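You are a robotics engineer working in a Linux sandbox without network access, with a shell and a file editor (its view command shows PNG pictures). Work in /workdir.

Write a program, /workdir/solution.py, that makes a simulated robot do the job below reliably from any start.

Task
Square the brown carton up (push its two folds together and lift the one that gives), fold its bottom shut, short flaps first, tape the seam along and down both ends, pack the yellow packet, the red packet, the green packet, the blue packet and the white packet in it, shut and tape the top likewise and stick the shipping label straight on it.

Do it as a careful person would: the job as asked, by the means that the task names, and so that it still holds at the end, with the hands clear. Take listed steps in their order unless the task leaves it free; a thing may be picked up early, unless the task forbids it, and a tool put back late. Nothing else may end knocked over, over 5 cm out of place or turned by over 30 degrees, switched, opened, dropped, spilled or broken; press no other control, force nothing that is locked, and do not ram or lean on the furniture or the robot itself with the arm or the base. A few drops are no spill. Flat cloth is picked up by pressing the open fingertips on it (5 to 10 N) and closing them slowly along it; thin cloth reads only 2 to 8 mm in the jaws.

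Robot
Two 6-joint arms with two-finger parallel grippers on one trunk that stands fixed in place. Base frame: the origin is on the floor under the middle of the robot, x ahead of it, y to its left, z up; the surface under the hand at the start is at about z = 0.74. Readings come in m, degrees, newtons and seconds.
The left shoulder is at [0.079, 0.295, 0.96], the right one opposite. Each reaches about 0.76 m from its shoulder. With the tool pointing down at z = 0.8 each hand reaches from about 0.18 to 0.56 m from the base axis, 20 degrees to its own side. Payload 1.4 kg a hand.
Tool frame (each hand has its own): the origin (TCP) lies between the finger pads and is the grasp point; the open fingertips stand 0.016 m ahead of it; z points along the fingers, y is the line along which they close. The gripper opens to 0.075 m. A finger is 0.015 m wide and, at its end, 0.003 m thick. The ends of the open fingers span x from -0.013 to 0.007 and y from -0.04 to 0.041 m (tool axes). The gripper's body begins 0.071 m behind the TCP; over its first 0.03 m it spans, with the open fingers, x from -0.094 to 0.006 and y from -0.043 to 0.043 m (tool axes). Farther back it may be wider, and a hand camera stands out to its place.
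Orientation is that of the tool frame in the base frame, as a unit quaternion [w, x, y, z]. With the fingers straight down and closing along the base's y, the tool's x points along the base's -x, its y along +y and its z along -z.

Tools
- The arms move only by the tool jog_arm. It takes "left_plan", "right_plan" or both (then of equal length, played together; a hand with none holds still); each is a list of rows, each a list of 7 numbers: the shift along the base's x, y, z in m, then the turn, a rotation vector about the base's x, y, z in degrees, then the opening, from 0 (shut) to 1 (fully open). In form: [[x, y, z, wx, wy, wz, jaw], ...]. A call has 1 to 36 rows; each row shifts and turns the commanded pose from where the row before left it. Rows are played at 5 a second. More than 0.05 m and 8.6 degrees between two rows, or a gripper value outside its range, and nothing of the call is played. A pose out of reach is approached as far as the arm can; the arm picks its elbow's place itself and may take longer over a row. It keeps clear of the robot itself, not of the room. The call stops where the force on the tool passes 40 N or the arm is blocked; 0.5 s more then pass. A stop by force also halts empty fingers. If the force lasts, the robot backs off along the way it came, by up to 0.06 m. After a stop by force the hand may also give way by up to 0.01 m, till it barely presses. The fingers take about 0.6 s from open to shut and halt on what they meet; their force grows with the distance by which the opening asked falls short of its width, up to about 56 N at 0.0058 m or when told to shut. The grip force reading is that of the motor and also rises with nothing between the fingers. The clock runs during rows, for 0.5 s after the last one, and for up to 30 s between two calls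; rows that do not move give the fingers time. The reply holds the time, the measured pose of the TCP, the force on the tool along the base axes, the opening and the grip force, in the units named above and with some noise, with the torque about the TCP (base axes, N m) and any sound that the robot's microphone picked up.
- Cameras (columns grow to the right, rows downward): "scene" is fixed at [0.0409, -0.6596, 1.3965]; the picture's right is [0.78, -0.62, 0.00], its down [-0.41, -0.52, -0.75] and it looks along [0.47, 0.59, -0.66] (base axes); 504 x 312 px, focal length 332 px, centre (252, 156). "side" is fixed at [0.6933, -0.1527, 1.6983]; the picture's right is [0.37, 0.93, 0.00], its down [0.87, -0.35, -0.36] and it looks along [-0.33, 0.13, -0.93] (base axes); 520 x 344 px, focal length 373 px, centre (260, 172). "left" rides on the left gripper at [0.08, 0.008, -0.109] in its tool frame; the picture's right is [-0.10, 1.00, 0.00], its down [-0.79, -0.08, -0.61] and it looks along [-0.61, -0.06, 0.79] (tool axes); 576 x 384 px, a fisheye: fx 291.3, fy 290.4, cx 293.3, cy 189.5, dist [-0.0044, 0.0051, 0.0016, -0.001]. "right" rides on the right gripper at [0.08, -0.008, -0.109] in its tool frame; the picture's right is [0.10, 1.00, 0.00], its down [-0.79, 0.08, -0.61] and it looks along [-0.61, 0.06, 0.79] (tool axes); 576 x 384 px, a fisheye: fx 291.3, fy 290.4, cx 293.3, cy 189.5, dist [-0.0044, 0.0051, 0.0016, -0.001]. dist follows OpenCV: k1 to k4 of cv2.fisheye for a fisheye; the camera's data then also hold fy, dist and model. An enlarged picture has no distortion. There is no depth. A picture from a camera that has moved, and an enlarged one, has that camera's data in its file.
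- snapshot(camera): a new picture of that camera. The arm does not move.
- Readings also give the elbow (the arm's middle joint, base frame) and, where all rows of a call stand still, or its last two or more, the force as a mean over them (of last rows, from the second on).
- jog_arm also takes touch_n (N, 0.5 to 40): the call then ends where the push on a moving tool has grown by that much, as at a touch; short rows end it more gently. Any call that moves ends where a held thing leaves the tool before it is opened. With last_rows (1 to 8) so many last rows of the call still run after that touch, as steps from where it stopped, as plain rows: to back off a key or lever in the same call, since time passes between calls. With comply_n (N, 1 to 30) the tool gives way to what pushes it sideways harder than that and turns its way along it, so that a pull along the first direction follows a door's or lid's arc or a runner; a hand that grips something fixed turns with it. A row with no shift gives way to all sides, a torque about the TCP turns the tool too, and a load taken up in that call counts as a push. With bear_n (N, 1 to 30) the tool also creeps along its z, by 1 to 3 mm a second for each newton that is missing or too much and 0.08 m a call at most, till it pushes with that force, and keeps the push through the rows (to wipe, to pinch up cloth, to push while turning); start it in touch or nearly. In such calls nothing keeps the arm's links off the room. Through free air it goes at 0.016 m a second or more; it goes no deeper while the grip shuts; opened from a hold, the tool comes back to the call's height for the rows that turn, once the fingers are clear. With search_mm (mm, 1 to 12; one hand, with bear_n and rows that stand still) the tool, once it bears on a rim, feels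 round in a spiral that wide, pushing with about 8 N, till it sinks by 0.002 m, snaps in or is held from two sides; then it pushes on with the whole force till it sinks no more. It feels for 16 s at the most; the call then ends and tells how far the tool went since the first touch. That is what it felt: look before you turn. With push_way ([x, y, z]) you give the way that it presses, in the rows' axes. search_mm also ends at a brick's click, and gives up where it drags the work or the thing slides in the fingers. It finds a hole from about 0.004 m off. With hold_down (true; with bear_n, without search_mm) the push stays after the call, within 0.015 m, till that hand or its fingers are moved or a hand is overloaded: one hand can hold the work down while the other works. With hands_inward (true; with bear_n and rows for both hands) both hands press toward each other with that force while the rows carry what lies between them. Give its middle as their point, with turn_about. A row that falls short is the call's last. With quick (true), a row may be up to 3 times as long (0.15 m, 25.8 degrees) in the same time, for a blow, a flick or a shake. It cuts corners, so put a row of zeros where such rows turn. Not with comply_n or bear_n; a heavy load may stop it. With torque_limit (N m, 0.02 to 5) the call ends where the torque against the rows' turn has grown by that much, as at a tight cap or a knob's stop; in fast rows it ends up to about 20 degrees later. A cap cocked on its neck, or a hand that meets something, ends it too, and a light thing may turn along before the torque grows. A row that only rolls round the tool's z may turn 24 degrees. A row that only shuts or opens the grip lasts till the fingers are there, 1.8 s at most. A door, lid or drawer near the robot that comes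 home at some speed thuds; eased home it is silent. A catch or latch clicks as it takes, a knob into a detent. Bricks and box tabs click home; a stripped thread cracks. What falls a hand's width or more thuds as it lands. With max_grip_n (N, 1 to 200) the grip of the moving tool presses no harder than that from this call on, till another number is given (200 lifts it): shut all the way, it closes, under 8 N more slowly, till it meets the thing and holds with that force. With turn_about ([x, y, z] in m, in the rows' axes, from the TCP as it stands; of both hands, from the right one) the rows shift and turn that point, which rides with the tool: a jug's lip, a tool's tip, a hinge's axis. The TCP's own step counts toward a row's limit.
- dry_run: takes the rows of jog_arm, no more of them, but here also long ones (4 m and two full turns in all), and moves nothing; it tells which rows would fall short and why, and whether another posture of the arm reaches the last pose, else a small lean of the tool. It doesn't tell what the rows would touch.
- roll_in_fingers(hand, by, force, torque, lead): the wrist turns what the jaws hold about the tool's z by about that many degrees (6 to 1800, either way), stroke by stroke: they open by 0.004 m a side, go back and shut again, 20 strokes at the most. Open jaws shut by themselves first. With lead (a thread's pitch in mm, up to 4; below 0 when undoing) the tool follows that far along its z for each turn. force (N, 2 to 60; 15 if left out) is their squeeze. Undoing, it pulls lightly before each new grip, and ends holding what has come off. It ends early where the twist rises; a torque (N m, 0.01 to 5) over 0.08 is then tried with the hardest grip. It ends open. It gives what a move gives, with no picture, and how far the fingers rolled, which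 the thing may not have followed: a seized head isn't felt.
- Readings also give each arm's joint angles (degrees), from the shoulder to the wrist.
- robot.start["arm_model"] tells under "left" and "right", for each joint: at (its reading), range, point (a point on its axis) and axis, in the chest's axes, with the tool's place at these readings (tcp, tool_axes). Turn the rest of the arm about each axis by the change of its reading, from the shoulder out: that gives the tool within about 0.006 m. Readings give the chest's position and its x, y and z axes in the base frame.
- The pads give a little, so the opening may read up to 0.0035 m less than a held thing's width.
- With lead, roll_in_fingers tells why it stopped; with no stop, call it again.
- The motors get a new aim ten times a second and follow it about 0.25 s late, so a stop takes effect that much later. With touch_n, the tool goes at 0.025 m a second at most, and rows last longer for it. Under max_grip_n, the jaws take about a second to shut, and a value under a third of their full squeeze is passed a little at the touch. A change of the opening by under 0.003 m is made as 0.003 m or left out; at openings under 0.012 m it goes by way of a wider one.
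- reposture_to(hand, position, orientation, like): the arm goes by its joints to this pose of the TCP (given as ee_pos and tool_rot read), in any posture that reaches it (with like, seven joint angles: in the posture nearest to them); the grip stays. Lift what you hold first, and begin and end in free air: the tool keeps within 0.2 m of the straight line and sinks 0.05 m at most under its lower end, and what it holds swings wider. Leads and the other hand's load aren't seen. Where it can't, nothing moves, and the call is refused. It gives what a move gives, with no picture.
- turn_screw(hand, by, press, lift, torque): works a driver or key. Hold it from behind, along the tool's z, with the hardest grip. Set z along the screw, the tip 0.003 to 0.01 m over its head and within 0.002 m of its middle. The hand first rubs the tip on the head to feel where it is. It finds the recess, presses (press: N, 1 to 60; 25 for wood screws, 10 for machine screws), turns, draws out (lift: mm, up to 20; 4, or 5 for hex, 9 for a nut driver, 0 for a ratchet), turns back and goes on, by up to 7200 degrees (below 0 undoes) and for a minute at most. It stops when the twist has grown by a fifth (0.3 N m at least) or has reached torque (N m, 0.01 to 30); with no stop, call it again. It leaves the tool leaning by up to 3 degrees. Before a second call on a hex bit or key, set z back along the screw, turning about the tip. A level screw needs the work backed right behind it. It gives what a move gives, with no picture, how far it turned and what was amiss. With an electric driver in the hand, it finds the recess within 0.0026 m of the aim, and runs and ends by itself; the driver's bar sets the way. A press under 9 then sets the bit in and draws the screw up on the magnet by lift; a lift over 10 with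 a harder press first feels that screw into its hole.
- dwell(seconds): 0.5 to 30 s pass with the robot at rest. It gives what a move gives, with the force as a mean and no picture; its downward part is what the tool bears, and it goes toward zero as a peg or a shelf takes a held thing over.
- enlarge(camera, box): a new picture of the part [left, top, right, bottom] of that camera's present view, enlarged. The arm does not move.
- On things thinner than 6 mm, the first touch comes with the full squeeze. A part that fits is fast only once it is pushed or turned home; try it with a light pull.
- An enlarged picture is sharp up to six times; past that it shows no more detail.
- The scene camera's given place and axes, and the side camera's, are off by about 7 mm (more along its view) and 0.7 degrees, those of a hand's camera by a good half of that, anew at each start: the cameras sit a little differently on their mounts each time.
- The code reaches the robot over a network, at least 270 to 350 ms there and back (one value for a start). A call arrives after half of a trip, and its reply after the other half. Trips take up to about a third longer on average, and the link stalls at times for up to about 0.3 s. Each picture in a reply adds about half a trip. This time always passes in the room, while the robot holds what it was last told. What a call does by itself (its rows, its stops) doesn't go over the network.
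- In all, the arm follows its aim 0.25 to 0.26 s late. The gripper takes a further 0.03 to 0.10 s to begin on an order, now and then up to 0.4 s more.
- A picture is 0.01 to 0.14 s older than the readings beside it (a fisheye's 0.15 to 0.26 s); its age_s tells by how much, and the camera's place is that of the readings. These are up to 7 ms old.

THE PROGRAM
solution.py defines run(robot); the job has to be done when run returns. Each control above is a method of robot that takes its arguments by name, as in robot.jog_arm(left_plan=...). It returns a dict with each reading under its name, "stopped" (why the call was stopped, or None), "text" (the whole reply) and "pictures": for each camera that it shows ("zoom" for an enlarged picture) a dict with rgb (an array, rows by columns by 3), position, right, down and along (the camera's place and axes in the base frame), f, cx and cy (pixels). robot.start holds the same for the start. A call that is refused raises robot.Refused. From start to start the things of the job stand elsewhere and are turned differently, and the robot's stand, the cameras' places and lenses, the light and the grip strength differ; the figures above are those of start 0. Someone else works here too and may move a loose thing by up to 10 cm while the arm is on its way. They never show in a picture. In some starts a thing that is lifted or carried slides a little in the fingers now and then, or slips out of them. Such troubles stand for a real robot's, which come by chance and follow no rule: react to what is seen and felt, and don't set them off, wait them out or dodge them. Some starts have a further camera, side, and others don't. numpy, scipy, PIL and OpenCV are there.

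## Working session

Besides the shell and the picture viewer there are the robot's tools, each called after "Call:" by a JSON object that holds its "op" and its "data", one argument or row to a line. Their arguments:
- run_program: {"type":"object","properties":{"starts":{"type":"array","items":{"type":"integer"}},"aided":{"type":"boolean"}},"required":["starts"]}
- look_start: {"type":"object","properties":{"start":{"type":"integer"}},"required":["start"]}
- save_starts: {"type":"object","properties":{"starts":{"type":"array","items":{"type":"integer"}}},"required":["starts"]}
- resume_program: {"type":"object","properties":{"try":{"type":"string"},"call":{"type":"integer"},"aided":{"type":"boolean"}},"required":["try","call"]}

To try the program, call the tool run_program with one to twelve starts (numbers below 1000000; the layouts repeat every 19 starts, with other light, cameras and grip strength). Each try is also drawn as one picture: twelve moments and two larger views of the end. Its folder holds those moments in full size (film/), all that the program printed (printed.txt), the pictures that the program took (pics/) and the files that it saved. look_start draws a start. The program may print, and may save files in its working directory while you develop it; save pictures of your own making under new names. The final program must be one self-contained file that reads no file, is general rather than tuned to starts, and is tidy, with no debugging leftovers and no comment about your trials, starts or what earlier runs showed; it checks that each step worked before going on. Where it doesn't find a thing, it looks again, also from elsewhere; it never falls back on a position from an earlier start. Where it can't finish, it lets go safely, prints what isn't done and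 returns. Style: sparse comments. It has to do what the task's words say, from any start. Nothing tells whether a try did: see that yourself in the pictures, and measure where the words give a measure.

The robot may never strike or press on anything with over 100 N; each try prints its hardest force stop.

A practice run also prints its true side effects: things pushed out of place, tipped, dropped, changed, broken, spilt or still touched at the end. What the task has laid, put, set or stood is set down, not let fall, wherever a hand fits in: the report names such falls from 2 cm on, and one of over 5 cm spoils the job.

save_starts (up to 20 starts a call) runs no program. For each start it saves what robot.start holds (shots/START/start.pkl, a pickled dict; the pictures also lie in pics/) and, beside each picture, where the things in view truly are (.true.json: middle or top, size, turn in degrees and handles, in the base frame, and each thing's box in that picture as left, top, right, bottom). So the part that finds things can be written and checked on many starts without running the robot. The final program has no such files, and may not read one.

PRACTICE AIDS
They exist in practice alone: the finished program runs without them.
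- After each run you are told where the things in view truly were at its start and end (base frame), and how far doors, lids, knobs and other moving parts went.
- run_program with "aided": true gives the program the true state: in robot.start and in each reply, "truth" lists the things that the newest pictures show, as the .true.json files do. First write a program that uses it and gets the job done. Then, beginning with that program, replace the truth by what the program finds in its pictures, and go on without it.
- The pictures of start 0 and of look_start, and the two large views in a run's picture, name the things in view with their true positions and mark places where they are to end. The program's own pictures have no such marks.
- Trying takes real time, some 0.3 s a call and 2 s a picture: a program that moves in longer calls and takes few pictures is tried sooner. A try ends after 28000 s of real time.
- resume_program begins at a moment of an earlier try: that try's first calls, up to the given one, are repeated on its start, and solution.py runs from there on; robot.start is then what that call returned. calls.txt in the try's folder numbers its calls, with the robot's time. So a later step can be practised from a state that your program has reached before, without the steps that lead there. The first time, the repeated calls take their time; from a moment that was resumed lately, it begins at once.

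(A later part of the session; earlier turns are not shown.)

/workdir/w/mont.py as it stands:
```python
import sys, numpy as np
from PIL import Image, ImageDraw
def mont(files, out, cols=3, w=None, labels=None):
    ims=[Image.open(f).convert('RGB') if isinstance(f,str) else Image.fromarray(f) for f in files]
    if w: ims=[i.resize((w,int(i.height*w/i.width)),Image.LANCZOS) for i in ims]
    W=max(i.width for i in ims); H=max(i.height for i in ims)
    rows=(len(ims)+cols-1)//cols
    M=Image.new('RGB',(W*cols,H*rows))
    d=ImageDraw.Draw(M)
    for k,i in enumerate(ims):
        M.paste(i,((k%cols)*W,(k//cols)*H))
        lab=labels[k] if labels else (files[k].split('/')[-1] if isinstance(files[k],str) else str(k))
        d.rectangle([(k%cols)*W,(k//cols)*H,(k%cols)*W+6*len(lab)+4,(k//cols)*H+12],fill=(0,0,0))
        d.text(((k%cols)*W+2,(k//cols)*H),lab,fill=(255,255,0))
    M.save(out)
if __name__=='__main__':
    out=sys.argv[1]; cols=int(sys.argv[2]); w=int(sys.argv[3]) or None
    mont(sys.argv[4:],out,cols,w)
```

Call:
{"op": "run_program", "data": {
  "starts": [0,1,2,3,4,6,7,8,9,10],
  "aided": true
}}

```text
start 0: the program ran to its end; ended at 289 s after 130 calls; force stops 3, the hardest at 56 N; side effects: none; picture: runs/095_start0/film.png
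truly, at the start (base frame, m): brown carton middle [0.377, -0.099, 0.742], turned -89.0 degrees; yellow packet middle [0.328, 0.108, 0.757], turned 93.0 degrees; brown carton inside top [0.332, -0.1, 0.828], turned -89.0 degrees; red packet middle [0.227, 0.166, 0.757], turned 83.0 degrees; green packet middle [0.424, 0.13, 0.757], turned -78.0 degrees; blue packet middle [0.408, 0.246, 0.757], turned 23.0 degrees; white packet middle [0.558, 0.033, 0.757], turned -92.0 degrees; shipping label middle [0.582, 0.194, 0.815], turned -97.0 degrees; brown carton left bottom flap middle [0.286, -0.066, 0.749], turned to 0.0 degrees (shut 90.0, open 0.0); brown carton front bottom flap middle [0.283, -0.101, 0.742], turned to 0.0 degrees (shut 90.0, open 0.0); brown carton left wall middle [0.376, -0.064, 0.749], turned to 2.0 degrees (shut 90.0, open 0.0); brown carton back bottom flap middle [0.286, -0.271, 0.752], turned to 0.0 degrees (shut 90.0, open 0.0); brown carton left top flap middle [0.466, -0.062, 0.749], turned to 0.0 degrees (shut 90.0, open 0.0); label feeder middle [0.608, 0.191, 0.777], turned -97.0 degrees; brown carton front top flap middle [0.471, -0.097, 0.742], turned to 0.0 degrees (shut 90.0, open 0.0); brown carton back wall middle [0.38, -0.269, 0.752], turned to 178.0 degrees (shut 90.0, open 0.0)
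truly, at the end (base frame, m): brown carton middle [0.377, -0.099, 0.746], turned -89.0 degrees; yellow packet middle [0.328, 0.108, 0.757], turned 93.0 degrees; brown carton inside top [0.333, -0.102, 0.833], turned -89.0 degrees; red packet middle [0.227, 0.166, 0.757], turned 83.0 degrees; green packet middle [0.428, 0.149, 0.757], turned 19.0 degrees; blue packet middle [0.408, 0.246, 0.757], turned 23.0 degrees; white packet middle [0.559, 0.32, 0.757], turned 38.0 degrees; shipping label middle [0.582, 0.194, 0.815], turned -97.0 degrees; brown carton left wall middle [0.377, -0.064, 0.754], turned to 2.0 degrees (shut 90.0, open 0.0); brown carton left bottom flap middle [0.287, -0.065, 0.754], turned to 0.0 degrees (shut 90.0, open 0.0); brown carton back bottom flap middle [0.287, -0.27, 0.75], turned to 0.3 degrees (shut 90.0, open 0.0); brown carton front bottom flap middle [0.283, -0.1, 0.746], turned to -0.0 degrees (shut 90.0, open 0.0); brown carton back wall middle [0.38, -0.269, 0.75], turned to 178.0 degrees (shut 90.0, open 0.0); brown carton left top flap middle [0.467, -0.062, 0.754], turned to 0.0 degrees (shut 90.0, open 0.0); brown carton front top flap middle [0.471, -0.097, 0.746], turned to -0.0 degrees (shut 90.0, open 0.0); brown carton back top flap middle [0.474, -0.267, 0.75], turned to 0.0 degrees (shut 90.0, open 0.0)
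truly, parts that move: brown carton left bottom flap turns from 90 (shut) to 0 (open) degrees: 0 at the start, 0 to 0 on the way, 0 at the end; brown carton front bottom flap turns from 90 (shut) to 0 (open) degrees: 0 at the start, 0 to 0 on the way, -0 at the end; brown carton left wall turns from 90 (shut) to 0 (open) degrees: 2 at the start, 2 to 2 on the way, 2 at the end; brown carton back bottom flap turns from 90 (shut) to 0 (open) degrees: 0 at the start, 0 to 0.4 on the way, 0.3 at the end; brown carton left top flap turns from 90 (shut) to 0 (open) degrees: 0 at the start, 0 to 0 on the way, 0 at the end; brown carton front top flap turns from 90 (shut) to 0 (open) degrees: 0 at the start, 0 to 0 on the way, -0 at the end; brown carton back wall turns from 90 (shut) to 0 (open) degrees: 178 at the start, 178 to 178 on the way, 178 at the end; brown carton back top flap turns from 90 (shut) to 0 (open) degrees: 0 at the start, 0 to 0 on the way, 0 at the end

start 1: the program ran to its end; ended at 500 s after 193 calls; force stops 0; side effects: none; picture: runs/095_start1/film.png
truly, at the start (base frame, m): brown carton middle [0.355, -0.03, 0.742], turned -90.0 degrees; yellow packet middle [0.341, 0.302, 0.757], turned -126.0 degrees; brown carton inside top [0.31, -0.03, 0.828], turned -90.0 degrees; red packet middle [0.24, 0.337, 0.757], turned -79.0 degrees; green packet middle [0.291, 0.174, 0.757], turned 50.0 degrees; blue packet middle [0.453, 0.346, 0.757], turned 87.0 degrees; white packet middle [0.54, 0.055, 0.757], turned -88.0 degrees; shipping label middle [0.55, 0.215, 0.815], turned -90.0 degrees; brown carton left bottom flap middle [0.265, 0.005, 0.749], turned to 0.0 degrees (shut 90.0, open 0.0); brown carton front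 bottom flap middle [0.261, -0.03, 0.742], turned to 0.0 degrees (shut 90.0, open 0.0); brown carton left wall middle [0.355, 0.005, 0.749], turned to 2.0 degrees (shut 90.0, open 0.0); brown carton left top flap middle [0.445, 0.005, 0.749], turned to 0.0 degrees (shut 90.0, open 0.0); brown carton front top flap middle [0.449, -0.03, 0.742], turned to 0.0 degrees (shut 90.0, open 0.0); brown carton back bottom flap middle [0.261, -0.2, 0.752], turned to 0.0 degrees (shut 90.0, open 0.0); brown carton back wall middle [0.355, -0.2, 0.752], turned to 178.0 degrees (shut 90.0, open 0.0); brown carton right bottom flap middle [0.265, -0.235, 0.745], turned to -0.0 degrees (shut 90.0, open 0.0)
truly, at the end (base frame, m): brown carton middle [0.279, -0.184, 0.876], turned -58.0 degrees; yellow packet middle [0.341, 0.302, 0.757], turned -126.0 degrees; brown carton inside top [0.353, -0.139, 0.921], turned -58.0 degrees; red packet middle [0.24, 0.337, 0.757], turned -79.0 degrees; green packet middle [0.291, 0.174, 0.757], turned 50.0 degrees; blue packet middle [0.453, 0.346, 0.757], turned 87.0 degrees; white packet middle [0.54, 0.055, 0.757], turned -88.0 degrees; shipping label middle [0.55, 0.215, 0.815], turned -90.0 degrees; brown carton front bottom flap middle [0.28, -0.184, 0.97], turned to 1.4 degrees (shut 90.0, open 0.0); brown carton left bottom flap middle [0.308, -0.065, 0.946], turned to 57.2 degrees (shut 90.0, open 0.0); brown carton back bottom flap middle [0.427, -0.091, 0.97], turned to -1.4 degrees (shut 90.0, open 0.0); brown carton left wall middle [0.289, -0.034, 0.876], turned to 90.7 degrees (shut 90.0, open 0.0); brown carton right bottom flap middle [0.411, -0.234, 0.965], turned to 12.1 degrees (shut 90.0, open 0.0); brown carton back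 wall middle [0.426, -0.091, 0.876], turned to 89.3 degrees (shut 90.0, open 0.0); brown carton right wall middle [0.416, -0.242, 0.876], turned to 90.7 degrees (shut 90.0, open 0.0); brown carton left top flap middle [0.289, -0.035, 0.786], turned to 0.9 degrees (shut 90.0, open 0.0)
truly, parts that move: brown carton left bottom flap turns from 90 (shut) to 0 (open) degrees: 0 at the start, 0 to 111.3 on the way, 57.2 at the end; brown carton front bottom flap turns from 90 (shut) to 0 (open) degrees: 0 at the start, -1.5 to 2.4 on the way, 1.4 at the end; brown carton left wall turns from 90 (shut) to 0 (open) degrees: 2 at the start, 2 to 135 on the way, 90.7 at the end; brown carton left top flap turns from 90 (shut) to 0 (open) degrees: 0 at the start, 0 to 2.8 on the way, 0.9 at the end; brown carton front top flap turns from 90 (shut) to 0 (open) degrees: 0 at the start, -0.7 to 1.5 on the way, 0.2 at the end; brown carton back bottom flap turns from 90 (shut) to 0 (open) degrees: 0 at the start, -8.2 to 1.8 on the way, -1.4 at the end; brown carton back wall turns from 90 (shut) to 0 (open) degrees: 178 at the start, 45 to 178 on the way, 89.3 at the end; brown carton right bottom flap turns from 90 (shut) to 0 (open) degrees: -0 at the start, -0 to 14.4 on the way, 12.1 at the end

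start 2: the program ran to its end; ended at 213 s after 98 calls; force stops 0; side effects: none; picture: runs/095_start2/film.png
truly, at the start (base frame, m): brown carton middle [0.405, -0.08, 0.742], turned -90.0 degrees; yellow packet middle [0.305, 0.13, 0.757], turned 0.0 degrees; brown carton inside top [0.36, -0.08, 0.828], turned -90.0 degrees; red packet middle [0.31, 0.275, 0.757], turned 36.0 degrees; green packet middle [0.452, 0.084, 0.757], turned 176.0 degrees; blue packet middle [0.477, 0.249, 0.757], turned -111.0 degrees; white packet middle [0.594, -0.065, 0.757], turned 83.0 degrees; shipping label middle [0.6, 0.165, 0.815], turned -90.0 degrees; red tape gun middle [0.418, -0.467, 0.769], turned 4.0 degrees; brown carton right bottom flap middle [0.315, -0.285, 0.745], turned to -0.0 degrees (shut 90.0, open 0.0); brown carton back bottom flap middle [0.311, -0.25, 0.752], turned to 0.0 degrees (shut 90.0, open 0.0); brown carton back wall middle [0.405, -0.25, 0.752], turned to 178.0 degrees (shut 90.0, open 0.0); brown carton back top flap middle [0.499, -0.25, 0.752], turned to 0.0 degrees (shut 90.0, open 0.0); brown carton left bottom flap middle [0.315, -0.045, 0.749], turned to 0.0 degrees (shut 90.0, open 0.0); brown carton left wall middle [0.405, -0.045, 0.749], turned to 2.0 degrees (shut 90.0, open 0.0); label feeder middle [0.626, 0.165, 0.777], turned -90.0 degrees
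truly, at the end (base frame, m): brown carton middle [0.405, -0.08, 0.742], turned -90.0 degrees; yellow packet middle [0.305, 0.13, 0.757], turned 0.0 degrees; brown carton inside top [0.36, -0.08, 0.828], turned -90.0 degrees; red packet middle [0.31, 0.275, 0.757], turned 36.0 degrees; green packet middle [0.433, 0.145, 0.757], turned -180.0 degrees; blue packet middle [0.42, 0.235, 0.757], turned -116.0 degrees; white packet middle [0.594, -0.065, 0.757], turned 83.0 degrees; shipping label middle [0.6, 0.165, 0.815], turned -90.0 degrees; brown carton left bottom flap middle [0.315, -0.045, 0.749], turned to 0.0 degrees (shut 90.0, open 0.0); brown carton left wall middle [0.405, -0.045, 0.749], turned to 2.0 degrees (shut 90.0, open 0.0); brown carton front bottom flap middle [0.311, -0.08, 0.742], turned to 0.0 degrees (shut 90.0, open 0.0); brown carton left top flap middle [0.495, -0.045, 0.749], turned to 0.0 degrees (shut 90.0, open 0.0); brown carton front top flap middle [0.499, -0.08, 0.742], turned to 0.0 degrees (shut 90.0, open 0.0); brown carton back bottom flap middle [0.311, -0.25, 0.752], turned to 0.0 degrees (shut 90.0, open 0.0); brown carton back wall middle [0.405, -0.25, 0.752], turned to 178.0 degrees (shut 90.0, open 0.0); label feeder middle [0.626, 0.165, 0.777], turned -90.0 degrees
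truly, parts that move: brown carton right bottom flap turns from 90 (shut) to 0 (open) degrees: -0 at the start, -0 to -0 on the way, -0 at the end; brown carton back bottom flap turns from 90 (shut) to 0 (open) degrees: 0 at the start, 0 to 0 on the way, 0 at the end; brown carton back wall turns from 90 (shut) to 0 (open) degrees: 178 at the start, 178 to 178 on the way, 178 at the end; brown carton back top flap turns from 90 (shut) to 0 (open) degrees: 0 at the start, 0 to 0 on the way, 0 at the end; brown carton left bottom flap turns from 90 (shut) to 0 (open) degrees: 0 at the start, 0 to 0 on the way, 0 at the end; brown carton left wall turns from 90 (shut) to 0 (open) degrees: 2 at the start, 2 to 2 on the way, 2 at the end; brown carton front bottom flap turns from 90 (shut) to 0 (open) degrees: 0 at the start, 0 to 0 on the way, 0 at the end; brown carton left top flap turns from 90 (shut) to 0 (open) degrees: 0 at the start, 0 to 0 on the way, 0 at the end

start 3: the program ran to its end; ended at 219 s after 100 calls; force stops 0; side effects: none; picture: runs/095_start3/film.png
truly, at the start (base frame, m): brown carton middle [0.455, -0.18, 0.742], turned -90.0 degrees; yellow packet middle [0.308, 0.021, 0.757], turned -112.0 degrees; brown carton inside top [0.41, -0.18, 0.828], turned -90.0 degrees; red packet middle [0.329, 0.141, 0.757], turned -51.0 degrees; green packet middle [0.418, -0.001, 0.757], turned 178.0 degrees; blue packet middle [0.511, 0.062, 0.757], turned -84.0 degrees; white packet middle [0.648, -0.167, 0.757], turned -111.0 degrees; shipping label middle [0.65, 0.065, 0.815], turned -90.0 degrees; brown carton left bottom flap middle [0.365, -0.145, 0.749], turned to 0.0 degrees (shut 90.0, open 0.0); brown carton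 front bottom flap middle [0.361, -0.18, 0.742], turned to 0.0 degrees (shut 90.0, open 0.0); brown carton left wall middle [0.455, -0.145, 0.749], turned to 2.0 degrees (shut 90.0, open 0.0); brown carton back bottom flap middle [0.361, -0.35, 0.752], turned to 0.0 degrees (shut 90.0, open 0.0); brown carton left top flap middle [0.545, -0.145, 0.749], turned to 0.0 degrees (shut 90.0, open 0.0); brown carton right bottom flap middle [0.365, -0.385, 0.745], turned to -0.0 degrees (shut 90.0, open 0.0); brown carton back wall middle [0.455, -0.35, 0.752], turned to 178.0 degrees (shut 90.0, open 0.0); brown carton front top flap middle [0.549, -0.18, 0.742], turned to 0.0 degrees (shut 90.0, open 0.0)
truly, at the end (base frame, m): yellow packet middle [0.428, 0.103, 0.757], turned -100.0 degrees; brown carton inside top [0.41, -0.18, 0.828], turned -90.0 degrees; red packet middle [0.329, 0.141, 0.757], turned -51.0 degrees; green packet middle [0.454, 0.198, 0.757], turned 180.0 degrees; blue packet middle [0.511, 0.062, 0.757], turned -84.0 degrees; white packet middle [0.648, -0.167, 0.757], turned -111.0 degrees; shipping label middle [0.65, 0.065, 0.815], turned -90.0 degrees; brown carton back bottom flap middle [0.361, -0.35, 0.752], turned to 0.0 degrees (shut 90.0, open 0.0); brown carton right bottom flap middle [0.365, -0.385, 0.745], turned to -0.0 degrees (shut 90.0, open 0.0); brown carton back wall middle [0.455, -0.35, 0.752], turned to 178.0 degrees (shut 90.0, open 0.0); brown carton right wall middle [0.455, -0.385, 0.745], turned to 2.0 degrees (shut 90.0, open 0.0); brown carton left bottom flap middle [0.365, -0.145, 0.749], turned to 0.0 degrees (shut 90.0, open 0.0); brown carton front bottom flap middle [0.361, -0.18, 0.742], turned to 0.0 degrees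 (shut 90.0, open 0.0); brown carton left wall middle [0.455, -0.145, 0.749], turned to 2.0 degrees (shut 90.0, open 0.0); brown carton back top flap middle [0.549, -0.35, 0.752], turned to 0.0 degrees (shut 90.0, open 0.0); red tape gun middle [0.478, -0.594, 0.769], turned 24.0 degrees
truly, parts that move: brown carton left bottom flap turns from 90 (shut) to 0 (open) degrees: 0 at the start, 0 to 0 on the way, 0 at the end; brown carton front bottom flap turns from 90 (shut) to 0 (open) degrees: 0 at the start, 0 to 0 on the way, 0 at the end; brown carton left wall turns from 90 (shut) to 0 (open) degrees: 2 at the start, 2 to 2 on the way, 2 at the end; brown carton back bottom flap turns from 90 (shut) to 0 (open) degrees: 0 at the start, 0 to 0 on the way, 0 at the end; brown carton left top flap turns from 90 (shut) to 0 (open) degrees: 0 at the start, 0 to 0 on the way, 0 at the end; brown carton right bottom flap turns from 90 (shut) to 0 (open) degrees: -0 at the start, -0 to -0 on the way, -0 at the end; brown carton back wall turns from 90 (shut) to 0 (open) degrees: 178 at the start, 178 to 178 on the way, 178 at the end; brown carton front top flap turns from 90 (shut) to 0 (open) degrees: 0 at the start, 0 to 0 on the way, 0 at the end

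start 4: the program ran to its end; ended at 195 s after 91 calls; force stops 0; side effects: none; picture: runs/095_start4/film.png
truly, at the start (base frame, m): brown carton middle [0.446, -0.067, 0.742], turned -57.0 degrees; yellow packet middle [0.403, 0.17, 0.757], turned -82.0 degrees; brown carton inside top [0.409, -0.091, 0.828], turned -57.0 degrees; red packet middle [0.551, 0.263, 0.757], turned -97.0 degrees; green packet middle [0.506, 0.14, 0.757], turned 127.0 degrees; blue packet middle [0.406, 0.273, 0.757], turned -180.0 degrees; white packet middle [0.679, -0.049, 0.757], turned 74.0 degrees; shipping label middle [0.661, 0.161, 0.815], turned -68.0 degrees; brown carton back bottom flap middle [0.462, -0.26, 0.752], turned to 0.0 degrees (shut 90.0, open 0.0); red tape gun middle [0.518, -0.46, 0.769], turned 7.0 degrees; brown carton right bottom flap middle [0.484, -0.287, 0.745], turned to -0.0 degrees (shut 90.0, open 0.0); brown carton left top flap middle [0.502, 0.012, 0.749], turned to 0.0 degrees (shut 90.0, open 0.0); brown carton left wall middle [0.427, -0.037, 0.749], turned to 2.0 degrees (shut 90.0, open 0.0); brown carton front top flap middle [0.525, -0.015, 0.742], turned to 0.0 degrees (shut 90.0, open 0.0); brown carton left bottom flap middle [0.352, -0.087, 0.749], turned to 0.0 degrees (shut 90.0, open 0.0); brown carton front bottom flap middle [0.368, -0.118, 0.742], turned to 0.0 degrees (shut 90.0, open 0.0)
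truly, at the end (base frame, m): yellow packet middle [0.38, 0.179, 0.757], turned 19.0 degrees; brown carton inside top [0.409, -0.091, 0.828], turned -57.0 degrees; red packet middle [0.551, 0.263, 0.757], turned -97.0 degrees; green packet middle [0.506, 0.14, 0.757], turned 127.0 degrees; blue packet middle [0.406, 0.273, 0.757], turned -180.0 degrees; white packet middle [0.679, -0.049, 0.757], turned 74.0 degrees; shipping label middle [0.661, 0.161, 0.815], turned -68.0 degrees; brown carton back bottom flap middle [0.462, -0.26, 0.752], turned to 0.0 degrees (shut 90.0, open 0.0); brown carton left bottom flap middle [0.352, -0.087, 0.749], turned to 0.0 degrees (shut 90.0, open 0.0); brown carton left wall middle [0.427, -0.037, 0.749], turned to 2.0 degrees (shut 90.0, open 0.0); brown carton front bottom flap middle [0.368, -0.118, 0.742], turned to 0.0 degrees (shut 90.0, open 0.0); brown carton right bottom flap middle [0.484, -0.287, 0.745], turned to -0.0 degrees (shut 90.0, open 0.0); brown carton left top flap middle [0.502, 0.012, 0.749], turned to 0.0 degrees (shut 90.0, open 0.0); brown carton front top flap middle [0.525, -0.015, 0.742], turned to 0.0 degrees (shut 90.0, open 0.0); brown carton back wall middle [0.54, -0.208, 0.752], turned to 178.0 degrees (shut 90.0, open 0.0); red tape gun middle [0.534, -0.469, 0.769], turned 38.0 degrees
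truly, parts that move: brown carton back bottom flap turns from 90 (shut) to 0 (open) degrees: 0 at the start, 0 to 0 on the way, 0 at the end; brown carton right bottom flap turns from 90 (shut) to 0 (open) degrees: -0 at the start, -0 to -0 on the way, -0 at the end; brown carton left top flap turns from 90 (shut) to 0 (open) degrees: 0 at the start, 0 to 0 on the way, 0 at the end; brown carton left wall turns from 90 (shut) to 0 (open) degrees: 2 at the start, 2 to 2 on the way, 2 at the end; brown carton front top flap turns from 90 (shut) to 0 (open) degrees: 0 at the start, 0 to 0 on the way, 0 at the end; brown carton left bottom flap turns from 90 (shut) to 0 (open) degrees: 0 at the start, 0 to 0 on the way, 0 at the end; brown carton front bottom flap turns from 90 (shut) to 0 (open) degrees: 0 at the start, 0 to 0 on the way, 0 at the end; brown carton back wall turns from 90 (shut) to 0 (open) degrees: 178 at the start, 178 to 178 on the way, 178 at the end

start 6: the program ran to its end; ended at 1324 s after 533 calls; force stops 0; side effects: none; picture: runs/095_start6/film.png
truly, at the start (base frame, m): brown carton middle [0.452, -0.197, 0.742], turned -81.0 degrees; yellow packet middle [0.281, 0.019, 0.757], turned 164.0 degrees; brown carton inside top [0.408, -0.205, 0.828], turned -81.0 degrees; red packet middle [0.317, 0.161, 0.757], turned -106.0 degrees; green packet middle [0.43, 0.013, 0.757], turned -40.0 degrees; blue packet middle [0.451, 0.133, 0.757], turned -14.0 degrees; white packet middle [0.605, -0.12, 0.757], turned -80.0 degrees; shipping label middle [0.638, 0.049, 0.815], turned -97.0 degrees; brown carton left bottom flap middle [0.357, -0.177, 0.749], turned to 0.0 degrees (shut 90.0, open 0.0); brown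 carton front bottom flap middle [0.359, -0.213, 0.742], turned to 0.0 degrees (shut 90.0, open 0.0); brown carton left wall middle [0.446, -0.163, 0.749], turned to 2.0 degrees (shut 90.0, open 0.0); black pommel middle [0.493, 0.398, 0.754], turned 180.0 degrees; guide bush middle [0.493, 0.46, 0.749], turned -90.0 degrees; plunger middle [0.493, 0.53, 0.786], turned -90.0 degrees; brown carton left top flap middle [0.535, -0.148, 0.749], turned to 0.0 degrees (shut 90.0, open 0.0); brown carton front top flap middle [0.544, -0.182, 0.742], turned to 0.0 degrees (shut 90.0, open 0.0)
truly, at the end (base frame, m): brown carton middle [0.517, -0.119, 0.792], turned -40.0 degrees; shipping label middle [0.447, -0.221, 0.845], turned -129.0 degrees; red tape gun middle [0.418, -0.566, 0.769], turned 4.0 degrees; guide bush middle [0.493, 0.46, 0.749], turned -90.0 degrees; plunger middle [0.493, 0.53, 0.786], turned -90.0 degrees; black pommel middle [0.493, 0.398, 0.754], turned 180.0 degrees; brown carton back wall middle [0.41, -0.255, 0.792], turned to 92.3 degrees (shut 90.0, open 0.0); brown carton back top flap middle [0.438, -0.222, 0.843], turned to 90.2 degrees (shut 90.0, open 0.0); brown carton right wall middle [0.557, -0.266, 0.792], turned to 87.7 degrees (shut 90.0, open 0.0); brown carton right top flap middle [0.523, -0.239, 0.839], turned to 89.9 degrees (shut 90.0, open 0.0); guide bush middle [0.573, 0.46, 0.749], turned -90.0 degrees; plunger middle [0.573, 0.53, 0.786], turned -90.0 degrees; black pommel middle [0.573, 0.398, 0.754], turned 180.0 degrees; flattened raw cake middle [0.579, -0.918, 0.643]
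truly, parts that move: brown carton left bottom flap turns from 90 (shut) to 0 (open) degrees: 0 at the start, 0 to 117.3 on the way, 89.7 at the end; brown carton front bottom flap turns from 90 (shut) to 0 (open) degrees: 0 at the start, 0 to 90.3 on the way, 90 at the end; brown carton left wall turns from 90 (shut) to 0 (open) degrees: 2 at the start, 2 to 135 on the way, 87.7 at the end; brown carton left top flap turns from 90 (shut) to 0 (open) degrees: 0 at the start, 0 to 111.5 on the way, 89.9 at the end; brown carton front top flap turns from 90 (shut) to 0 (open) degrees: 0 at the start, -8.6 to 90.3 on the way, 90.2 at the end; brown carton back bottom flap turns from 90 (shut) to 0 (open) degrees: 0 at the start, -8.2 to 90.3 on the way, 90 at the end; brown carton back wall turns from 90 (shut) to 0 (open) degrees: 178 at the start, 45 to 178 on the way, 92.3 at the end; brown carton back top flap turns from 90 (shut) to 0 (open) degrees: 0 at the start, -1 to 90.3 on the way, 90.2 at the end

start 7: the program ran to its end; ended at 1115 s after 411 calls; force stops 0; side effects: none; picture: runs/095_start7/film.png
truly, at the start (base frame, m): brown carton middle [0.281, -0.166, 0.742], turned -94.0 degrees; yellow packet middle [0.199, 0.052, 0.757], turned 10.0 degrees; brown carton inside top [0.236, -0.163, 0.828], turned -94.0 degrees; red packet middle [0.342, 0.185, 0.757], turned 63.0 degrees; green packet middle [0.321, 0.049, 0.757], turned 26.0 degrees; blue packet middle [0.206, 0.214, 0.757], turned -143.0 degrees; white packet middle [0.481, -0.099, 0.757], turned -91.0 degrees; shipping label middle [0.53, 0.044, 0.815], turned -59.0 degrees; brown carton left wall middle [0.283, -0.131, 0.749], turned to 2.0 degrees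 (shut 90.0, open 0.0); brown carton left top flap middle [0.373, -0.137, 0.749], turned to 0.0 degrees (shut 90.0, open 0.0); brown carton left bottom flap middle [0.193, -0.124, 0.749], turned to 0.0 degrees (shut 90.0, open 0.0); brown carton front top flap middle [0.374, -0.172, 0.742], turned to 0.0 degrees (shut 90.0, open 0.0); brown carton front bottom flap middle [0.187, -0.159, 0.742], turned to 0.0 degrees (shut 90.0, open 0.0); brown carton back wall middle [0.269, -0.335, 0.752], turned to 178.0 degrees (shut 90.0, open 0.0); brown carton back top flap middle [0.362, -0.342, 0.752], turned to 0.0 degrees (shut 90.0, open 0.0); label feeder middle [0.552, 0.058, 0.777], turned -59.0 degrees
truly, at the end (base frame, m): brown carton middle [0.336, -0.204, 0.876], turned -73.0 degrees; yellow packet middle [0.199, 0.052, 0.757], turned 10.0 degrees; brown carton inside top [0.419, -0.179, 0.921], turned -73.0 degrees; red packet middle [0.342, 0.185, 0.757], turned 63.0 degrees; green packet middle [0.321, 0.049, 0.757], turned 26.0 degrees; blue packet middle [0.206, 0.214, 0.757], turned -143.0 degrees; white packet middle [0.426, 0.127, 0.757], turned 40.0 degrees; shipping label middle [0.53, 0.044, 0.815], turned -59.0 degrees; brown carton front bottom flap middle [0.378, -0.192, 0.927], turned to 90.1 degrees (shut 90.0, open 0.0); brown carton left bottom flap middle [0.397, -0.106, 0.923], turned to 89.9 degrees (shut 90.0, open 0.0); brown carton left wall middle [0.385, -0.065, 0.876], turned to 88.4 degrees (shut 90.0, open 0.0); brown carton right bottom flap middle [0.444, -0.257, 0.923], turned to 89.9 degrees (shut 90.0, open 0.0); brown carton back bottom flap middle [0.463, -0.171, 0.927], turned to 90.1 degrees (shut 90.0, open 0.0); brown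 carton right wall middle [0.455, -0.298, 0.876], turned to 88.4 degrees (shut 90.0, open 0.0); brown carton back wall middle [0.504, -0.159, 0.876], turned to 91.6 degrees (shut 90.0, open 0.0); brown carton front top flap middle [0.337, -0.204, 0.783], turned to 0.7 degrees (shut 90.0, open 0.0)
truly, parts that move: brown carton left wall turns from 90 (shut) to 0 (open) degrees: 2 at the start, 2 to 135 on the way, 88.4 at the end; brown carton left top flap turns from 90 (shut) to 0 (open) degrees: 0 at the start, -0.5 to 3.7 on the way, 1.1 at the end; brown carton left bottom flap turns from 90 (shut) to 0 (open) degrees: 0 at the start, -1.2 to 121.1 on the way, 89.9 at the end; brown carton front top flap turns from 90 (shut) to 0 (open) degrees: 0 at the start, 0 to 2.4 on the way, 0.7 at the end; brown carton front bottom flap turns from 90 (shut) to 0 (open) degrees: 0 at the start, -0.9 to 90.3 on the way, 90.1 at the end; brown carton back wall turns from 90 (shut) to 0 (open) degrees: 178 at the start, 45 to 178 on the way, 91.6 at the end; brown carton back top flap turns from 90 (shut) to 0 (open) degrees: 0 at the start, -1.2 to 3.6 on the way, 0.3 at the end; brown carton back bottom flap turns from 90 (shut) to 0 (open) degrees: 0 at the start, -7.8 to 90.3 on the way, 90.1 at the end

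start 8: the program ran to its end; ended at 1498 s after 563 calls; force stops 0; side effects: none; picture: runs/095_start8/film.png
truly, at the start (base frame, m): brown carton middle [0.35, -0.063, 0.742], turned -88.0 degrees; yellow packet middle [0.24, 0.153, 0.757], turned 110.0 degrees; brown carton inside top [0.305, -0.064, 0.828], turned -88.0 degrees; red packet middle [0.259, 0.277, 0.757], turned 118.0 degrees; green packet middle [0.428, 0.183, 0.757], turned -59.0 degrees; blue packet middle [0.415, 0.299, 0.757], turned 162.0 degrees; white packet middle [0.58, 0.033, 0.757], turned -71.0 degrees; shipping label middle [0.604, 0.192, 0.815], turned -100.0 degrees; red tape gun middle [0.397, -0.432, 0.769], turned 0.0 degrees; brown carton right bottom flap middle [0.268, -0.271, 0.745], turned to -0.0 degrees (shut 90.0, open 0.0); brown carton back bottom flap middle [0.262, -0.236, 0.752], turned to 0.0 degrees (shut 90.0, open 0.0); brown carton back wall middle [0.356, -0.232, 0.752], turned to 178.0 degrees (shut 90.0, open 0.0); brown carton back top flap middle [0.45, -0.229, 0.752], turned to 0.0 degrees (shut 90.0, open 0.0); brown carton left wall middle [0.348, -0.028, 0.749], turned to 2.0 degrees (shut 90.0, open 0.0); brown carton left bottom flap middle [0.258, -0.031, 0.749], turned to 0.0 degrees (shut 90.0, open 0.0); brown carton left top flap middle [0.438, -0.024, 0.749], turned to 0.0 degrees (shut 90.0, open 0.0)
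truly, at the end (base frame, m): brown carton middle [0.54, -0.111, 0.792], turned -41.0 degrees; shipping label middle [0.461, -0.207, 0.845], turned -129.0 degrees; red tape gun middle [0.4, -0.437, 0.769], turned 1.0 degrees; brown carton back wall middle [0.431, -0.247, 0.792], turned to 92.3 degrees (shut 90.0, open 0.0); brown carton back top flap middle [0.46, -0.214, 0.843], turned to 90.1 degrees (shut 90.0, open 0.0); brown carton back bottom flap middle [0.46, -0.214, 0.742], turned to 90.0 degrees (shut 90.0, open 0.0); brown carton right top flap middle [0.544, -0.232, 0.839], turned to 89.8 degrees (shut 90.0, open 0.0); black pommel middle [0.443, 0.548, 0.754], turned 180.0 degrees; brown carton right wall middle [0.578, -0.259, 0.792], turned to 87.7 degrees (shut 90.0, open 0.0); guide bush middle [0.443, 0.61, 0.749], turned -90.0 degrees; brown carton left top flap middle [0.427, -0.126, 0.839], turned to 89.8 degrees (shut 90.0, open 0.0); brown carton front top flap middle [0.512, -0.144, 0.843], turned to 89.5 degrees (shut 90.0, open 0.0); brown carton left bottom flap middle [0.427, -0.126, 0.745], turned to 89.7 degrees (shut 90.0, open 0.0); black pommel middle [0.523, 0.548, 0.754], turned 180.0 degrees; plunger middle [0.443, 0.68, 0.786], turned -90.0 degrees; brown carton left wall middle [0.394, -0.099, 0.792], turned to 87.7 degrees (shut 90.0, open 0.0)
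truly, parts that move: brown carton right bottom flap turns from 90 (shut) to 0 (open) degrees: -0 at the start, -0 to 121.9 on the way, 89.7 at the end; brown carton back bottom flap turns from 90 (shut) to 0 (open) degrees: 0 at the start, -8.3 to 90.3 on the way, 90 at the end; brown carton back wall turns from 90 (shut) to 0 (open) degrees: 178 at the start, 45 to 178 on the way, 92.3 at the end; brown carton back top flap turns from 90 (shut) to 0 (open) degrees: 0 at the start, -1 to 90.3 on the way, 90.1 at the end; brown carton left wall turns from 90 (shut) to 0 (open) degrees: 2 at the start, 2 to 135 on the way, 87.7 at the end; brown carton left bottom flap turns from 90 (shut) to 0 (open) degrees: 0 at the start, 0 to 119.2 on the way, 89.7 at the end; brown carton left top flap turns from 90 (shut) to 0 (open) degrees: 0 at the start, 0 to 104.9 on the way, 89.8 at the end; brown carton front bottom flap turns from 90 (shut) to 0 (open) degrees: 0 at the start, -1.5 to 90.3 on the way, 90 at the end

start 9: the program ran to its end; ended at 1265 s after 487 calls; force stops 0; side effects: none; picture: runs/095_start9/film.png
truly, at the start (base frame, m): brown carton middle [0.348, -0.108, 0.742], turned -79.0 degrees; yellow packet middle [0.282, 0.106, 0.757], turned -69.0 degrees; brown carton inside top [0.305, -0.117, 0.828], turned -79.0 degrees; red packet middle [0.283, 0.23, 0.757], turned -49.0 degrees; green packet middle [0.412, 0.115, 0.757], turned 154.0 degrees; blue packet middle [0.394, 0.293, 0.757], turned -76.0 degrees; white packet middle [0.529, -0.028, 0.757], turned -70.0 degrees; shipping label middle [0.544, 0.173, 0.815], turned -101.0 degrees; brown carton left bottom flap middle [0.253, -0.091, 0.749], turned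 to 0.0 degrees (shut 90.0, open 0.0); brown carton left wall middle [0.342, -0.074, 0.749], turned to 2.0 degrees (shut 90.0, open 0.0); brown carton front bottom flap middle [0.256, -0.126, 0.742], turned to 0.0 degrees (shut 90.0, open 0.0); brown carton left top flap middle [0.43, -0.056, 0.749], turned to 0.0 degrees (shut 90.0, open 0.0); brown carton front top flap middle [0.44, -0.09, 0.742], turned to 0.0 degrees (shut 90.0, open 0.0); label feeder middle [0.569, 0.168, 0.777], turned -101.0 degrees; brown carton back bottom flap middle [0.289, -0.293, 0.752], turned to 0.0 degrees (shut 90.0, open 0.0); brown carton back wall middle [0.381, -0.275, 0.752], turned to 178.0 degrees (shut 90.0, open 0.0)
truly, at the end (base frame, m): brown carton middle [0.502, -0.093, 0.792], turned -42.0 degrees; shipping label middle [0.42, -0.189, 0.845], turned -132.0 degrees; red tape gun middle [0.486, -0.501, 0.769], turned 3.0 degrees; black pommel middle [0.443, 0.498, 0.754], turned 180.0 degrees; brown carton right wall middle [0.536, -0.241, 0.792], turned to 87.7 degrees (shut 90.0, open 0.0); brown carton back wall middle [0.39, -0.226, 0.792], turned to 92.3 degrees (shut 90.0, open 0.0); guide bush middle [0.443, 0.56, 0.749], turned -90.0 degrees; brown carton right top flap middle [0.503, -0.213, 0.839], turned to 89.9 degrees (shut 90.0, open 0.0); brown carton back top flap middle [0.419, -0.194, 0.843], turned to 90.2 degrees (shut 90.0, open 0.0); plunger middle [0.443, 0.63, 0.786], turned -90.0 degrees; brown carton back bottom flap middle [0.419, -0.194, 0.742], turned to 90.0 degrees (shut 90.0, open 0.0); black pommel middle [0.523, 0.498, 0.754], turned 180.0 degrees; guide bush middle [0.523, 0.56, 0.749], turned -90.0 degrees; flattened raw cake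 middle [0.529, -0.818, 0.643]; plunger middle [0.523, 0.63, 0.786], turned -90.0 degrees; brown carton front top flap middle [0.473, -0.125, 0.843], turned to 90.2 degrees (shut 90.0, open 0.0)
truly, parts that move: brown carton left bottom flap turns from 90 (shut) to 0 (open) degrees: 0 at the start, 0 to 124.1 on the way, 89.7 at the end; brown carton left wall turns from 90 (shut) to 0 (open) degrees: 2 at the start, 2 to 135 on the way, 87.7 at the end; brown carton front bottom flap turns from 90 (shut) to 0 (open) degrees: 0 at the start, -1.4 to 90.3 on the way, 90 at the end; brown carton left top flap turns from 90 (shut) to 0 (open) degrees: 0 at the start, 0 to 116.6 on the way, 89.9 at the end; brown carton front top flap turns from 90 (shut) to 0 (open) degrees: 0 at the start, -11.7 to 90.3 on the way, 90.2 at the end; brown carton back bottom flap turns from 90 (shut) to 0 (open) degrees: 0 at the start, -7.7 to 90.3 on the way, 90 at the end; brown carton back wall turns from 90 (shut) to 0 (open) degrees: 178 at the start, 45 to 178 on the way, 92.3 at the end; brown carton back top flap turns from 90 (shut) to 0 (open) degrees: 0 at the start, -1.7 to 90.3 on the way, 90.2 at the end

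start 10: the program ran to its end; ended at 736 s after 289 calls; force stops 0; side effects: none; picture: runs/095_start10/film.png
truly, at the start (base frame, m): brown carton middle [0.392, -0.066, 0.742], turned -72.0 degrees; yellow packet middle [0.336, 0.105, 0.757], turned -1.0 degrees; brown carton inside top [0.349, -0.079, 0.828], turned -72.0 degrees; red packet middle [0.393, 0.21, 0.757], turned -61.0 degrees; green packet middle [0.54, 0.125, 0.757], turned 115.0 degrees; blue packet middle [0.556, 0.329, 0.757], turned 123.0 degrees; white packet middle [0.61, -0.027, 0.757], turned -96.0 degrees; shipping label middle [0.709, 0.185, 0.815], turned -72.0 degrees; brown carton left bottom flap middle [0.295, -0.06, 0.749], turned to 0.0 degrees (shut 90.0, open 0.0); brown carton front bottom flap middle [0.302, -0.094, 0.742], turned to 0.0 degrees (shut 90.0, open 0.0); brown carton left wall middle [0.381, -0.032, 0.749], turned to 2.0 degrees (shut 90.0, open 0.0); brown carton left top flap middle [0.467, -0.005, 0.749], turned to 0.0 degrees (shut 90.0, open 0.0); brown carton back bottom flap middle [0.354, -0.256, 0.752], turned to 0.0 degrees (shut 90.0, open 0.0); brown carton front top flap middle [0.481, -0.037, 0.742], turned to 0.0 degrees (shut 90.0, open 0.0); brown carton back wall middle [0.444, -0.227, 0.752], turned to 178.0 degrees (shut 90.0, open 0.0); brown carton back top flap middle [0.533, -0.199, 0.752], turned to 0.0 degrees (shut 90.0, open 0.0)
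truly, at the end (base frame, m): brown carton middle [0.338, -0.191, 0.876], turned -47.0 degrees; yellow packet middle [0.303, 0.128, 0.757], turned -99.0 degrees; brown carton inside top [0.401, -0.132, 0.921], turned -47.0 degrees; red packet middle [0.393, 0.21, 0.757], turned -61.0 degrees; green packet middle [0.54, 0.125, 0.757], turned 115.0 degrees; blue packet middle [0.556, 0.329, 0.757], turned 123.0 degrees; white packet middle [0.587, 0.219, 0.757], turned -9.0 degrees; shipping label middle [0.709, 0.185, 0.815], turned -72.0 degrees; brown carton right bottom flap middle [0.456, -0.189, 0.925], turned to 87.8 degrees (shut 90.0, open 0.0); brown carton front bottom flap middle [0.363, -0.168, 0.953], turned to 52.6 degrees (shut 90.0, open 0.0); brown carton right wall middle [0.485, -0.221, 0.876], turned to 89.5 degrees (shut 90.0, open 0.0); brown carton left bottom flap middle [0.347, -0.075, 0.925], turned to 87.8 degrees (shut 90.0, open 0.0); brown carton back bottom flap middle [0.44, -0.096, 0.953], turned to 52.7 degrees (shut 90.0, open 0.0); brown carton right top flap middle [0.485, -0.221, 0.787], turned to 0.0 degrees (shut 90.0, open 0.0); brown carton left wall middle [0.318, -0.043, 0.876], turned to 89.5 degrees (shut 90.0, open 0.0); brown carton front top flap middle [0.339, -0.19, 0.783], turned to 1.4 degrees (shut 90.0, open 0.0)
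truly, parts that move: brown carton left bottom flap turns from 90 (shut) to 0 (open) degrees: 0 at the start, 0 to 114.4 on the way, 87.8 at the end; brown carton front bottom flap turns from 90 (shut) to 0 (open) degrees: 0 at the start, -1.5 to 90.3 on the way, 52.6 at the end; brown carton left wall turns from 90 (shut) to 0 (open) degrees: 2 at the start, 2 to 135 on the way, 89.5 at the end; brown carton left top flap turns from 90 (shut) to 0 (open) degrees: 0 at the start, 0 to 0 on the way, -0 at the end; brown carton back bottom flap turns from 90 (shut) to 0 (open) degrees: 0 at the start, -8.1 to 90.3 on the way, 52.7 at the end; brown carton front top flap turns from 90 (shut) to 0 (open) degrees: 0 at the start, 0 to 1.9 on the way, 1.4 at the end; brown carton back wall turns from 90 (shut) to 0 (open) degrees: 178 at the start, 45 to 178 on the way, 90.5 at the end; brown carton back top flap turns from 90 (shut) to 0 (open) degrees: 0 at the start, 0 to 2.8 on the way, 1.7 at the end
```

```bash
cd /workdir; awk 'NR%6==1' mon.txt; for d in runs/095_*; do echo "=== $d"; grep -E '!!|STOPPED|Error|== step 18' $d/log.txt | cut -c1-220; done
```

```text
=== runs/095_start0
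!! TROUBLE squaring the carton : stopped in row 4 (right hand): the force on the tool passed its limit at 48 N (the readings are from after the stop); the commanded pose is now the measured one ['square:169', 'move_both:
!! TROUBLE squaring the carton : stopped in row 4 (right hand): the force on the tool passed its limit at 56 N (the readings are from after the stop); the commanded pose is now the measured one ['square:169', 'move_both:
!! TROUBLE squaring the carton : stopped in row 4 (right hand): the force on the tool passed its limit at 56 N (the readings are from after the stop); the commanded pose is now the measured one ['square:169', 'move_both:
STOPPED at step 3
=== runs/095_start1
!! TROUBLE folding the bottom : stopped in row 2 (left hand): the held thing left the tool; the commanded pose is now the measured one ['fold:70', 'fold_flaps:387', 'fold_near:343', 'move:118', 'play:113'] call 133
!! TROUBLE folding the bottom : the near flap jams ['fold:70', 'fold_flaps:387', 'fold_near:336', 'require:26'] call 171
!! TROUBLE folding the bottom : left hand out of reach, approached as far as the arm can: row 4 (row 4: joint 4 at its end (1 is at the shoulder); short by 0.005 m and 1.0 degrees) ['fold:66', 'place_for:215', 'slide:199
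STOPPED at step 5
=== runs/095_start10
!! TROUBLE taping the bottom : the tape does not take on the right end ['seal:75', 'tape:333'] call 188
!! TROUBLE taping the bottom : the tape does not take on the right end ['seal:75', 'tape:333'] call 231
!! TROUBLE taping the bottom : the tape does not take on the right end ['seal:75', 'tape:333'] call 274
STOPPED at step 6
=== runs/095_start2
!! TROUBLE making room : the white packet has moved ['make_room:49', 'clear_away:125', 'move:104', 'pick:59', 'require:26'] call 72
!! TROUBLE making room : the white packet cannot be moved ['make_room:49', 'clear_away:128'] call 80
!! TROUBLE making room : the white packet cannot be moved ['make_room:49', 'clear_away:128'] call 88
STOPPED at step 2
=== runs/095_start3
!! TROUBLE making room : the white packet cannot be moved ['make_room:49', 'clear_away:128'] call 74
!! TROUBLE making room : the white packet cannot be moved ['make_room:49', 'clear_away:128'] call 82
!! TROUBLE making room : the white packet cannot be moved ['make_room:49', 'clear_away:128'] call 90
STOPPED at step 2
=== runs/095_start4
!! TROUBLE making room : the white packet cannot be moved ['make_room:49', 'clear_away:128'] call 65
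!! TROUBLE making room : the white packet cannot be moved ['make_room:49', 'clear_away:128'] call 73
!! TROUBLE making room : the white packet cannot be moved ['make_room:49', 'clear_away:128'] call 81
STOPPED at step 2
=== runs/095_start6
!! TROUBLE making room : stopped in row 3 (left hand): the held thing left the tool; the commanded pose is now the measured one ['make_room:49', 'clear_away:119', 'move:104', 'pick:70', 'move:118', 'play:113'] call 79
!! in recover stopped in row 1 (left hand): the held thing left the tool; the commanded pose is now the measured one
!! TROUBLE making room : the white packet has moved ['make_room:49', 'clear_away:119', 'move:104', 'pick:59', 'require:26'] call 89
== step 18 end call 533 t1324
=== runs/095_start7
!! TROUBLE making room : stopped in row 6 (left hand): the held thing left the tool; the commanded pose is now the measured one ['make_room:49', 'clear_away:119', 'move:105', 'set_down:75', 'travel:226', 'play:113'] call
!! TROUBLE squaring the carton : the carton does not stay square ['square:178'] call 160
!! TROUBLE turning it over : the carton is in no place to turn it over ['flip:56', 'flip:283', 'place_for:217', 'require:26'] call 325
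!! TROUBLE turning it over : the carton is in no place to turn it over ['flip:56', 'flip:283', 'place_for:217', 'require:26'] call 363
!! TROUBLE turning it over : the carton is in no place to turn it over ['flip:56', 'flip:283', 'place_for:217', 'require:26'] call 401
STOPPED at step 7
=== runs/095_start8
!! TROUBLE taping the bottom : the tape does not take on the left end ['seal:75', 'tape:344', 'require:26'] call 191
== step 18 end call 563 t1498
=== runs/095_start9
== step 18 end call 487 t1265awk: fatal: cannot open file `mon.txt' for reading: No such file or directory
```

```bash
cd /workdir
./lc 095_start0 'step 3' 22 200; echo; ./lc 095_start2 'step 2' 22 200;  cd runs/095_start0; python3 ../../w/mont.py /workdir/m.png 2 800 step_trouble*.jpg fit*.jpg >/dev/null; ls *.jpg
```

```text
== step 3 squaring the carton call 77 t193
 #81 fit True q0.92 (0.380 -0.187 -88 sh87 L e0 n0 f0) err[ 1 -3 -2] dyaw0.8 tilt2 bW=178
!! TROUBLE squaring the carton : stopped in row 4 (right hand): the force on the tool passed its limit at 48 N (the readings are from after the stop); the commanded pose is now the measured one ['squa
 t213 l p[0.401 0.039 0.79 ] e[0. 0. 0.] er0.0 F[ 0.5 0.9 -3.9] o0.0000 g0 q[26 43 96 30 68 31]
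 t213 r p[ 0.391 -0.415 0.801] e[0. 0. 0.] er0.0 F[ 3. -1.3 -3. ] o0.0000 g0 q[-11 27 115 27 101 -15]
 #94 fit True q0.90 (0.378 -0.184 -88 sh87 L e0 n0 f0) err[-1 0 -2] dyaw0.6 tilt2 bW=178
 #98 fit True q0.93 (0.379 -0.184 -89 sh87 L e0 n0 f0) err[ 0 0 -2] dyaw0.4 tilt2 bW=178
!! TROUBLE squaring the carton : stopped in row 4 (right hand): the force on the tool passed its limit at 56 N (the readings are from after the stop); the commanded pose is now the measured one ['squa
 t243 l p[0.399 0.044 0.785] e[0. 0. 0.] er0.0 F[ 0.7 -0.1 -4.4] o0.0000 g43 q[26 43 96 29 67 30]
 t243 r p[ 0.383 -0.406 0.808] e[0. 0. 0.] er0.0 F[-1. -0.1 13.8] o0.0000 g0 q[-10 33 105 42 103 -13]
 #111 fit True q0.87 (0.378 -0.186 -88 sh87 L e0 n0 f0) err[-1 -2 -2] dyaw0.6 tilt2 bW=178
 #115 fit True q0.94 (0.381 -0.184 -89 sh87 L e0 n0 f0) err[ 2 0 -2] dyaw0.3 tilt2 bW=178
!! TROUBLE squaring the carton : stopped in row 4 (right hand): the force on the tool passed its limit at 56 N (the readings are from after the stop); the commanded pose is now the measured one ['squa
 t275 l p[0.401 0.042 0.786] e[0. 0. 0.] er0.0 F[ 0.9 -0.3 -3.6] o0.0000 g43 q[26 44 95 30 67 30]
 t275 r p[ 0.381 -0.407 0.809] e[0. 0. 0.] er0.0 F[0.7 1.3 8.3] o0.0000 g0 q[-10 33 105 42 103 -12]
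 #128 fit True q0.94 (0.379 -0.182 -88 sh87 L e0 n0 f0) err[ 0 1 -2] dyaw0.6 tilt2 bW=178
 now (0.379 -0.182 -88 sh87 L e0 n0 f0) err[ 0 1 -2] dyaw0.6 tilt2 bW=178
STOPPED at step 3

== step 2 making room call 55 t138
 #58 see green True [0.451 0.089] err[-1 5 0] dyaw1.1
 #68 see white True [ 0.616 -0.074] err[22 -9 0] dyaw-1.8
 #72 see white False 
 #72 see white False 
 #72 see white False 
 #72 see white True [ 0.5 -0.348] err[ -94 -283 30] dyaw46.9
!! TROUBLE making room : the white packet has moved ['make_room:49', 'clear_away:125', 'move:104', 'pick:59', 'require:26'] call 72
 t174 l p[0.272 0.468 1. ] e[ 2. -2. -0.] er0.6 F[ 0.9 0.4 -0.9] o0.0720 g0 q[-32 6 94 79 90 -31]
 t174 r p[ 0.458 -0.07 0.956] e[ 0. 2. -2.] er1.2 F[8.8 6. 2.3] o0.0747 g0 q[ 35 35 63 71 110 50]
 #80 fit True q0.90 (0.405 -0.163 -91 sh87 L e0 n0 f0) err[0 2 1] dyaw-0.5 tilt0 bW=178
!! TROUBLE making room : the white packet cannot be moved ['make_room:49', 'clear_away:128'] call 80
 t188 l p[0.379 0.006 0.932] e[-1. -1. -2.] er0.9 F[-1.1 0.7 2.1] o0.0750 g0 q[23 49 70 64 30 21]
 t188 r p[ 0.319 -0.159 0.975] e[ 0. -0. 0.] er1.1 F[3. 3.2 2.1] o0.0747 g0 q[30 13 92 81 99 38]
 #88 fit True q0.91 (0.403 -0.163 -90 sh87 L e0 n0 f0) err[-2 2 1] dyaw-0.2 tilt0 bW=178
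!! TROUBLE making room : the white packet cannot be moved ['make_room:49', 'clear_away:128'] call 88
 t200 l p[ 0.348 -0.042 0.947] e[-2. -1. -2.] er0.7 F[ 6.8 -3.4 0.1] o0.0750 g0 q[35 32 83 48 56 50]
 t200 r p[ 0.265 -0.229 0.946] e[-1. -0. 2.] er1.3 F[4.8 2.1 1.5] o0.0747 g0 q[ 9 -14 124 64 85 35]
 #96 fit True q0.88 (0.405 -0.162 -90 sh87 L e0 n0 f0) err[0 3 1] dyaw-0.4 tilt0 bW=178
STOPPED at step 2
fit111.jpg
fit115.jpg
fit128.jpg
fit38.jpg
fit81.jpg
fit94.jpg
fit98.jpg
step_0.jpg
step_1.jpg
step_2.jpg
step_3.jpg
step_trouble101.jpg
step_trouble118.jpg
step_trouble84.jpg
```

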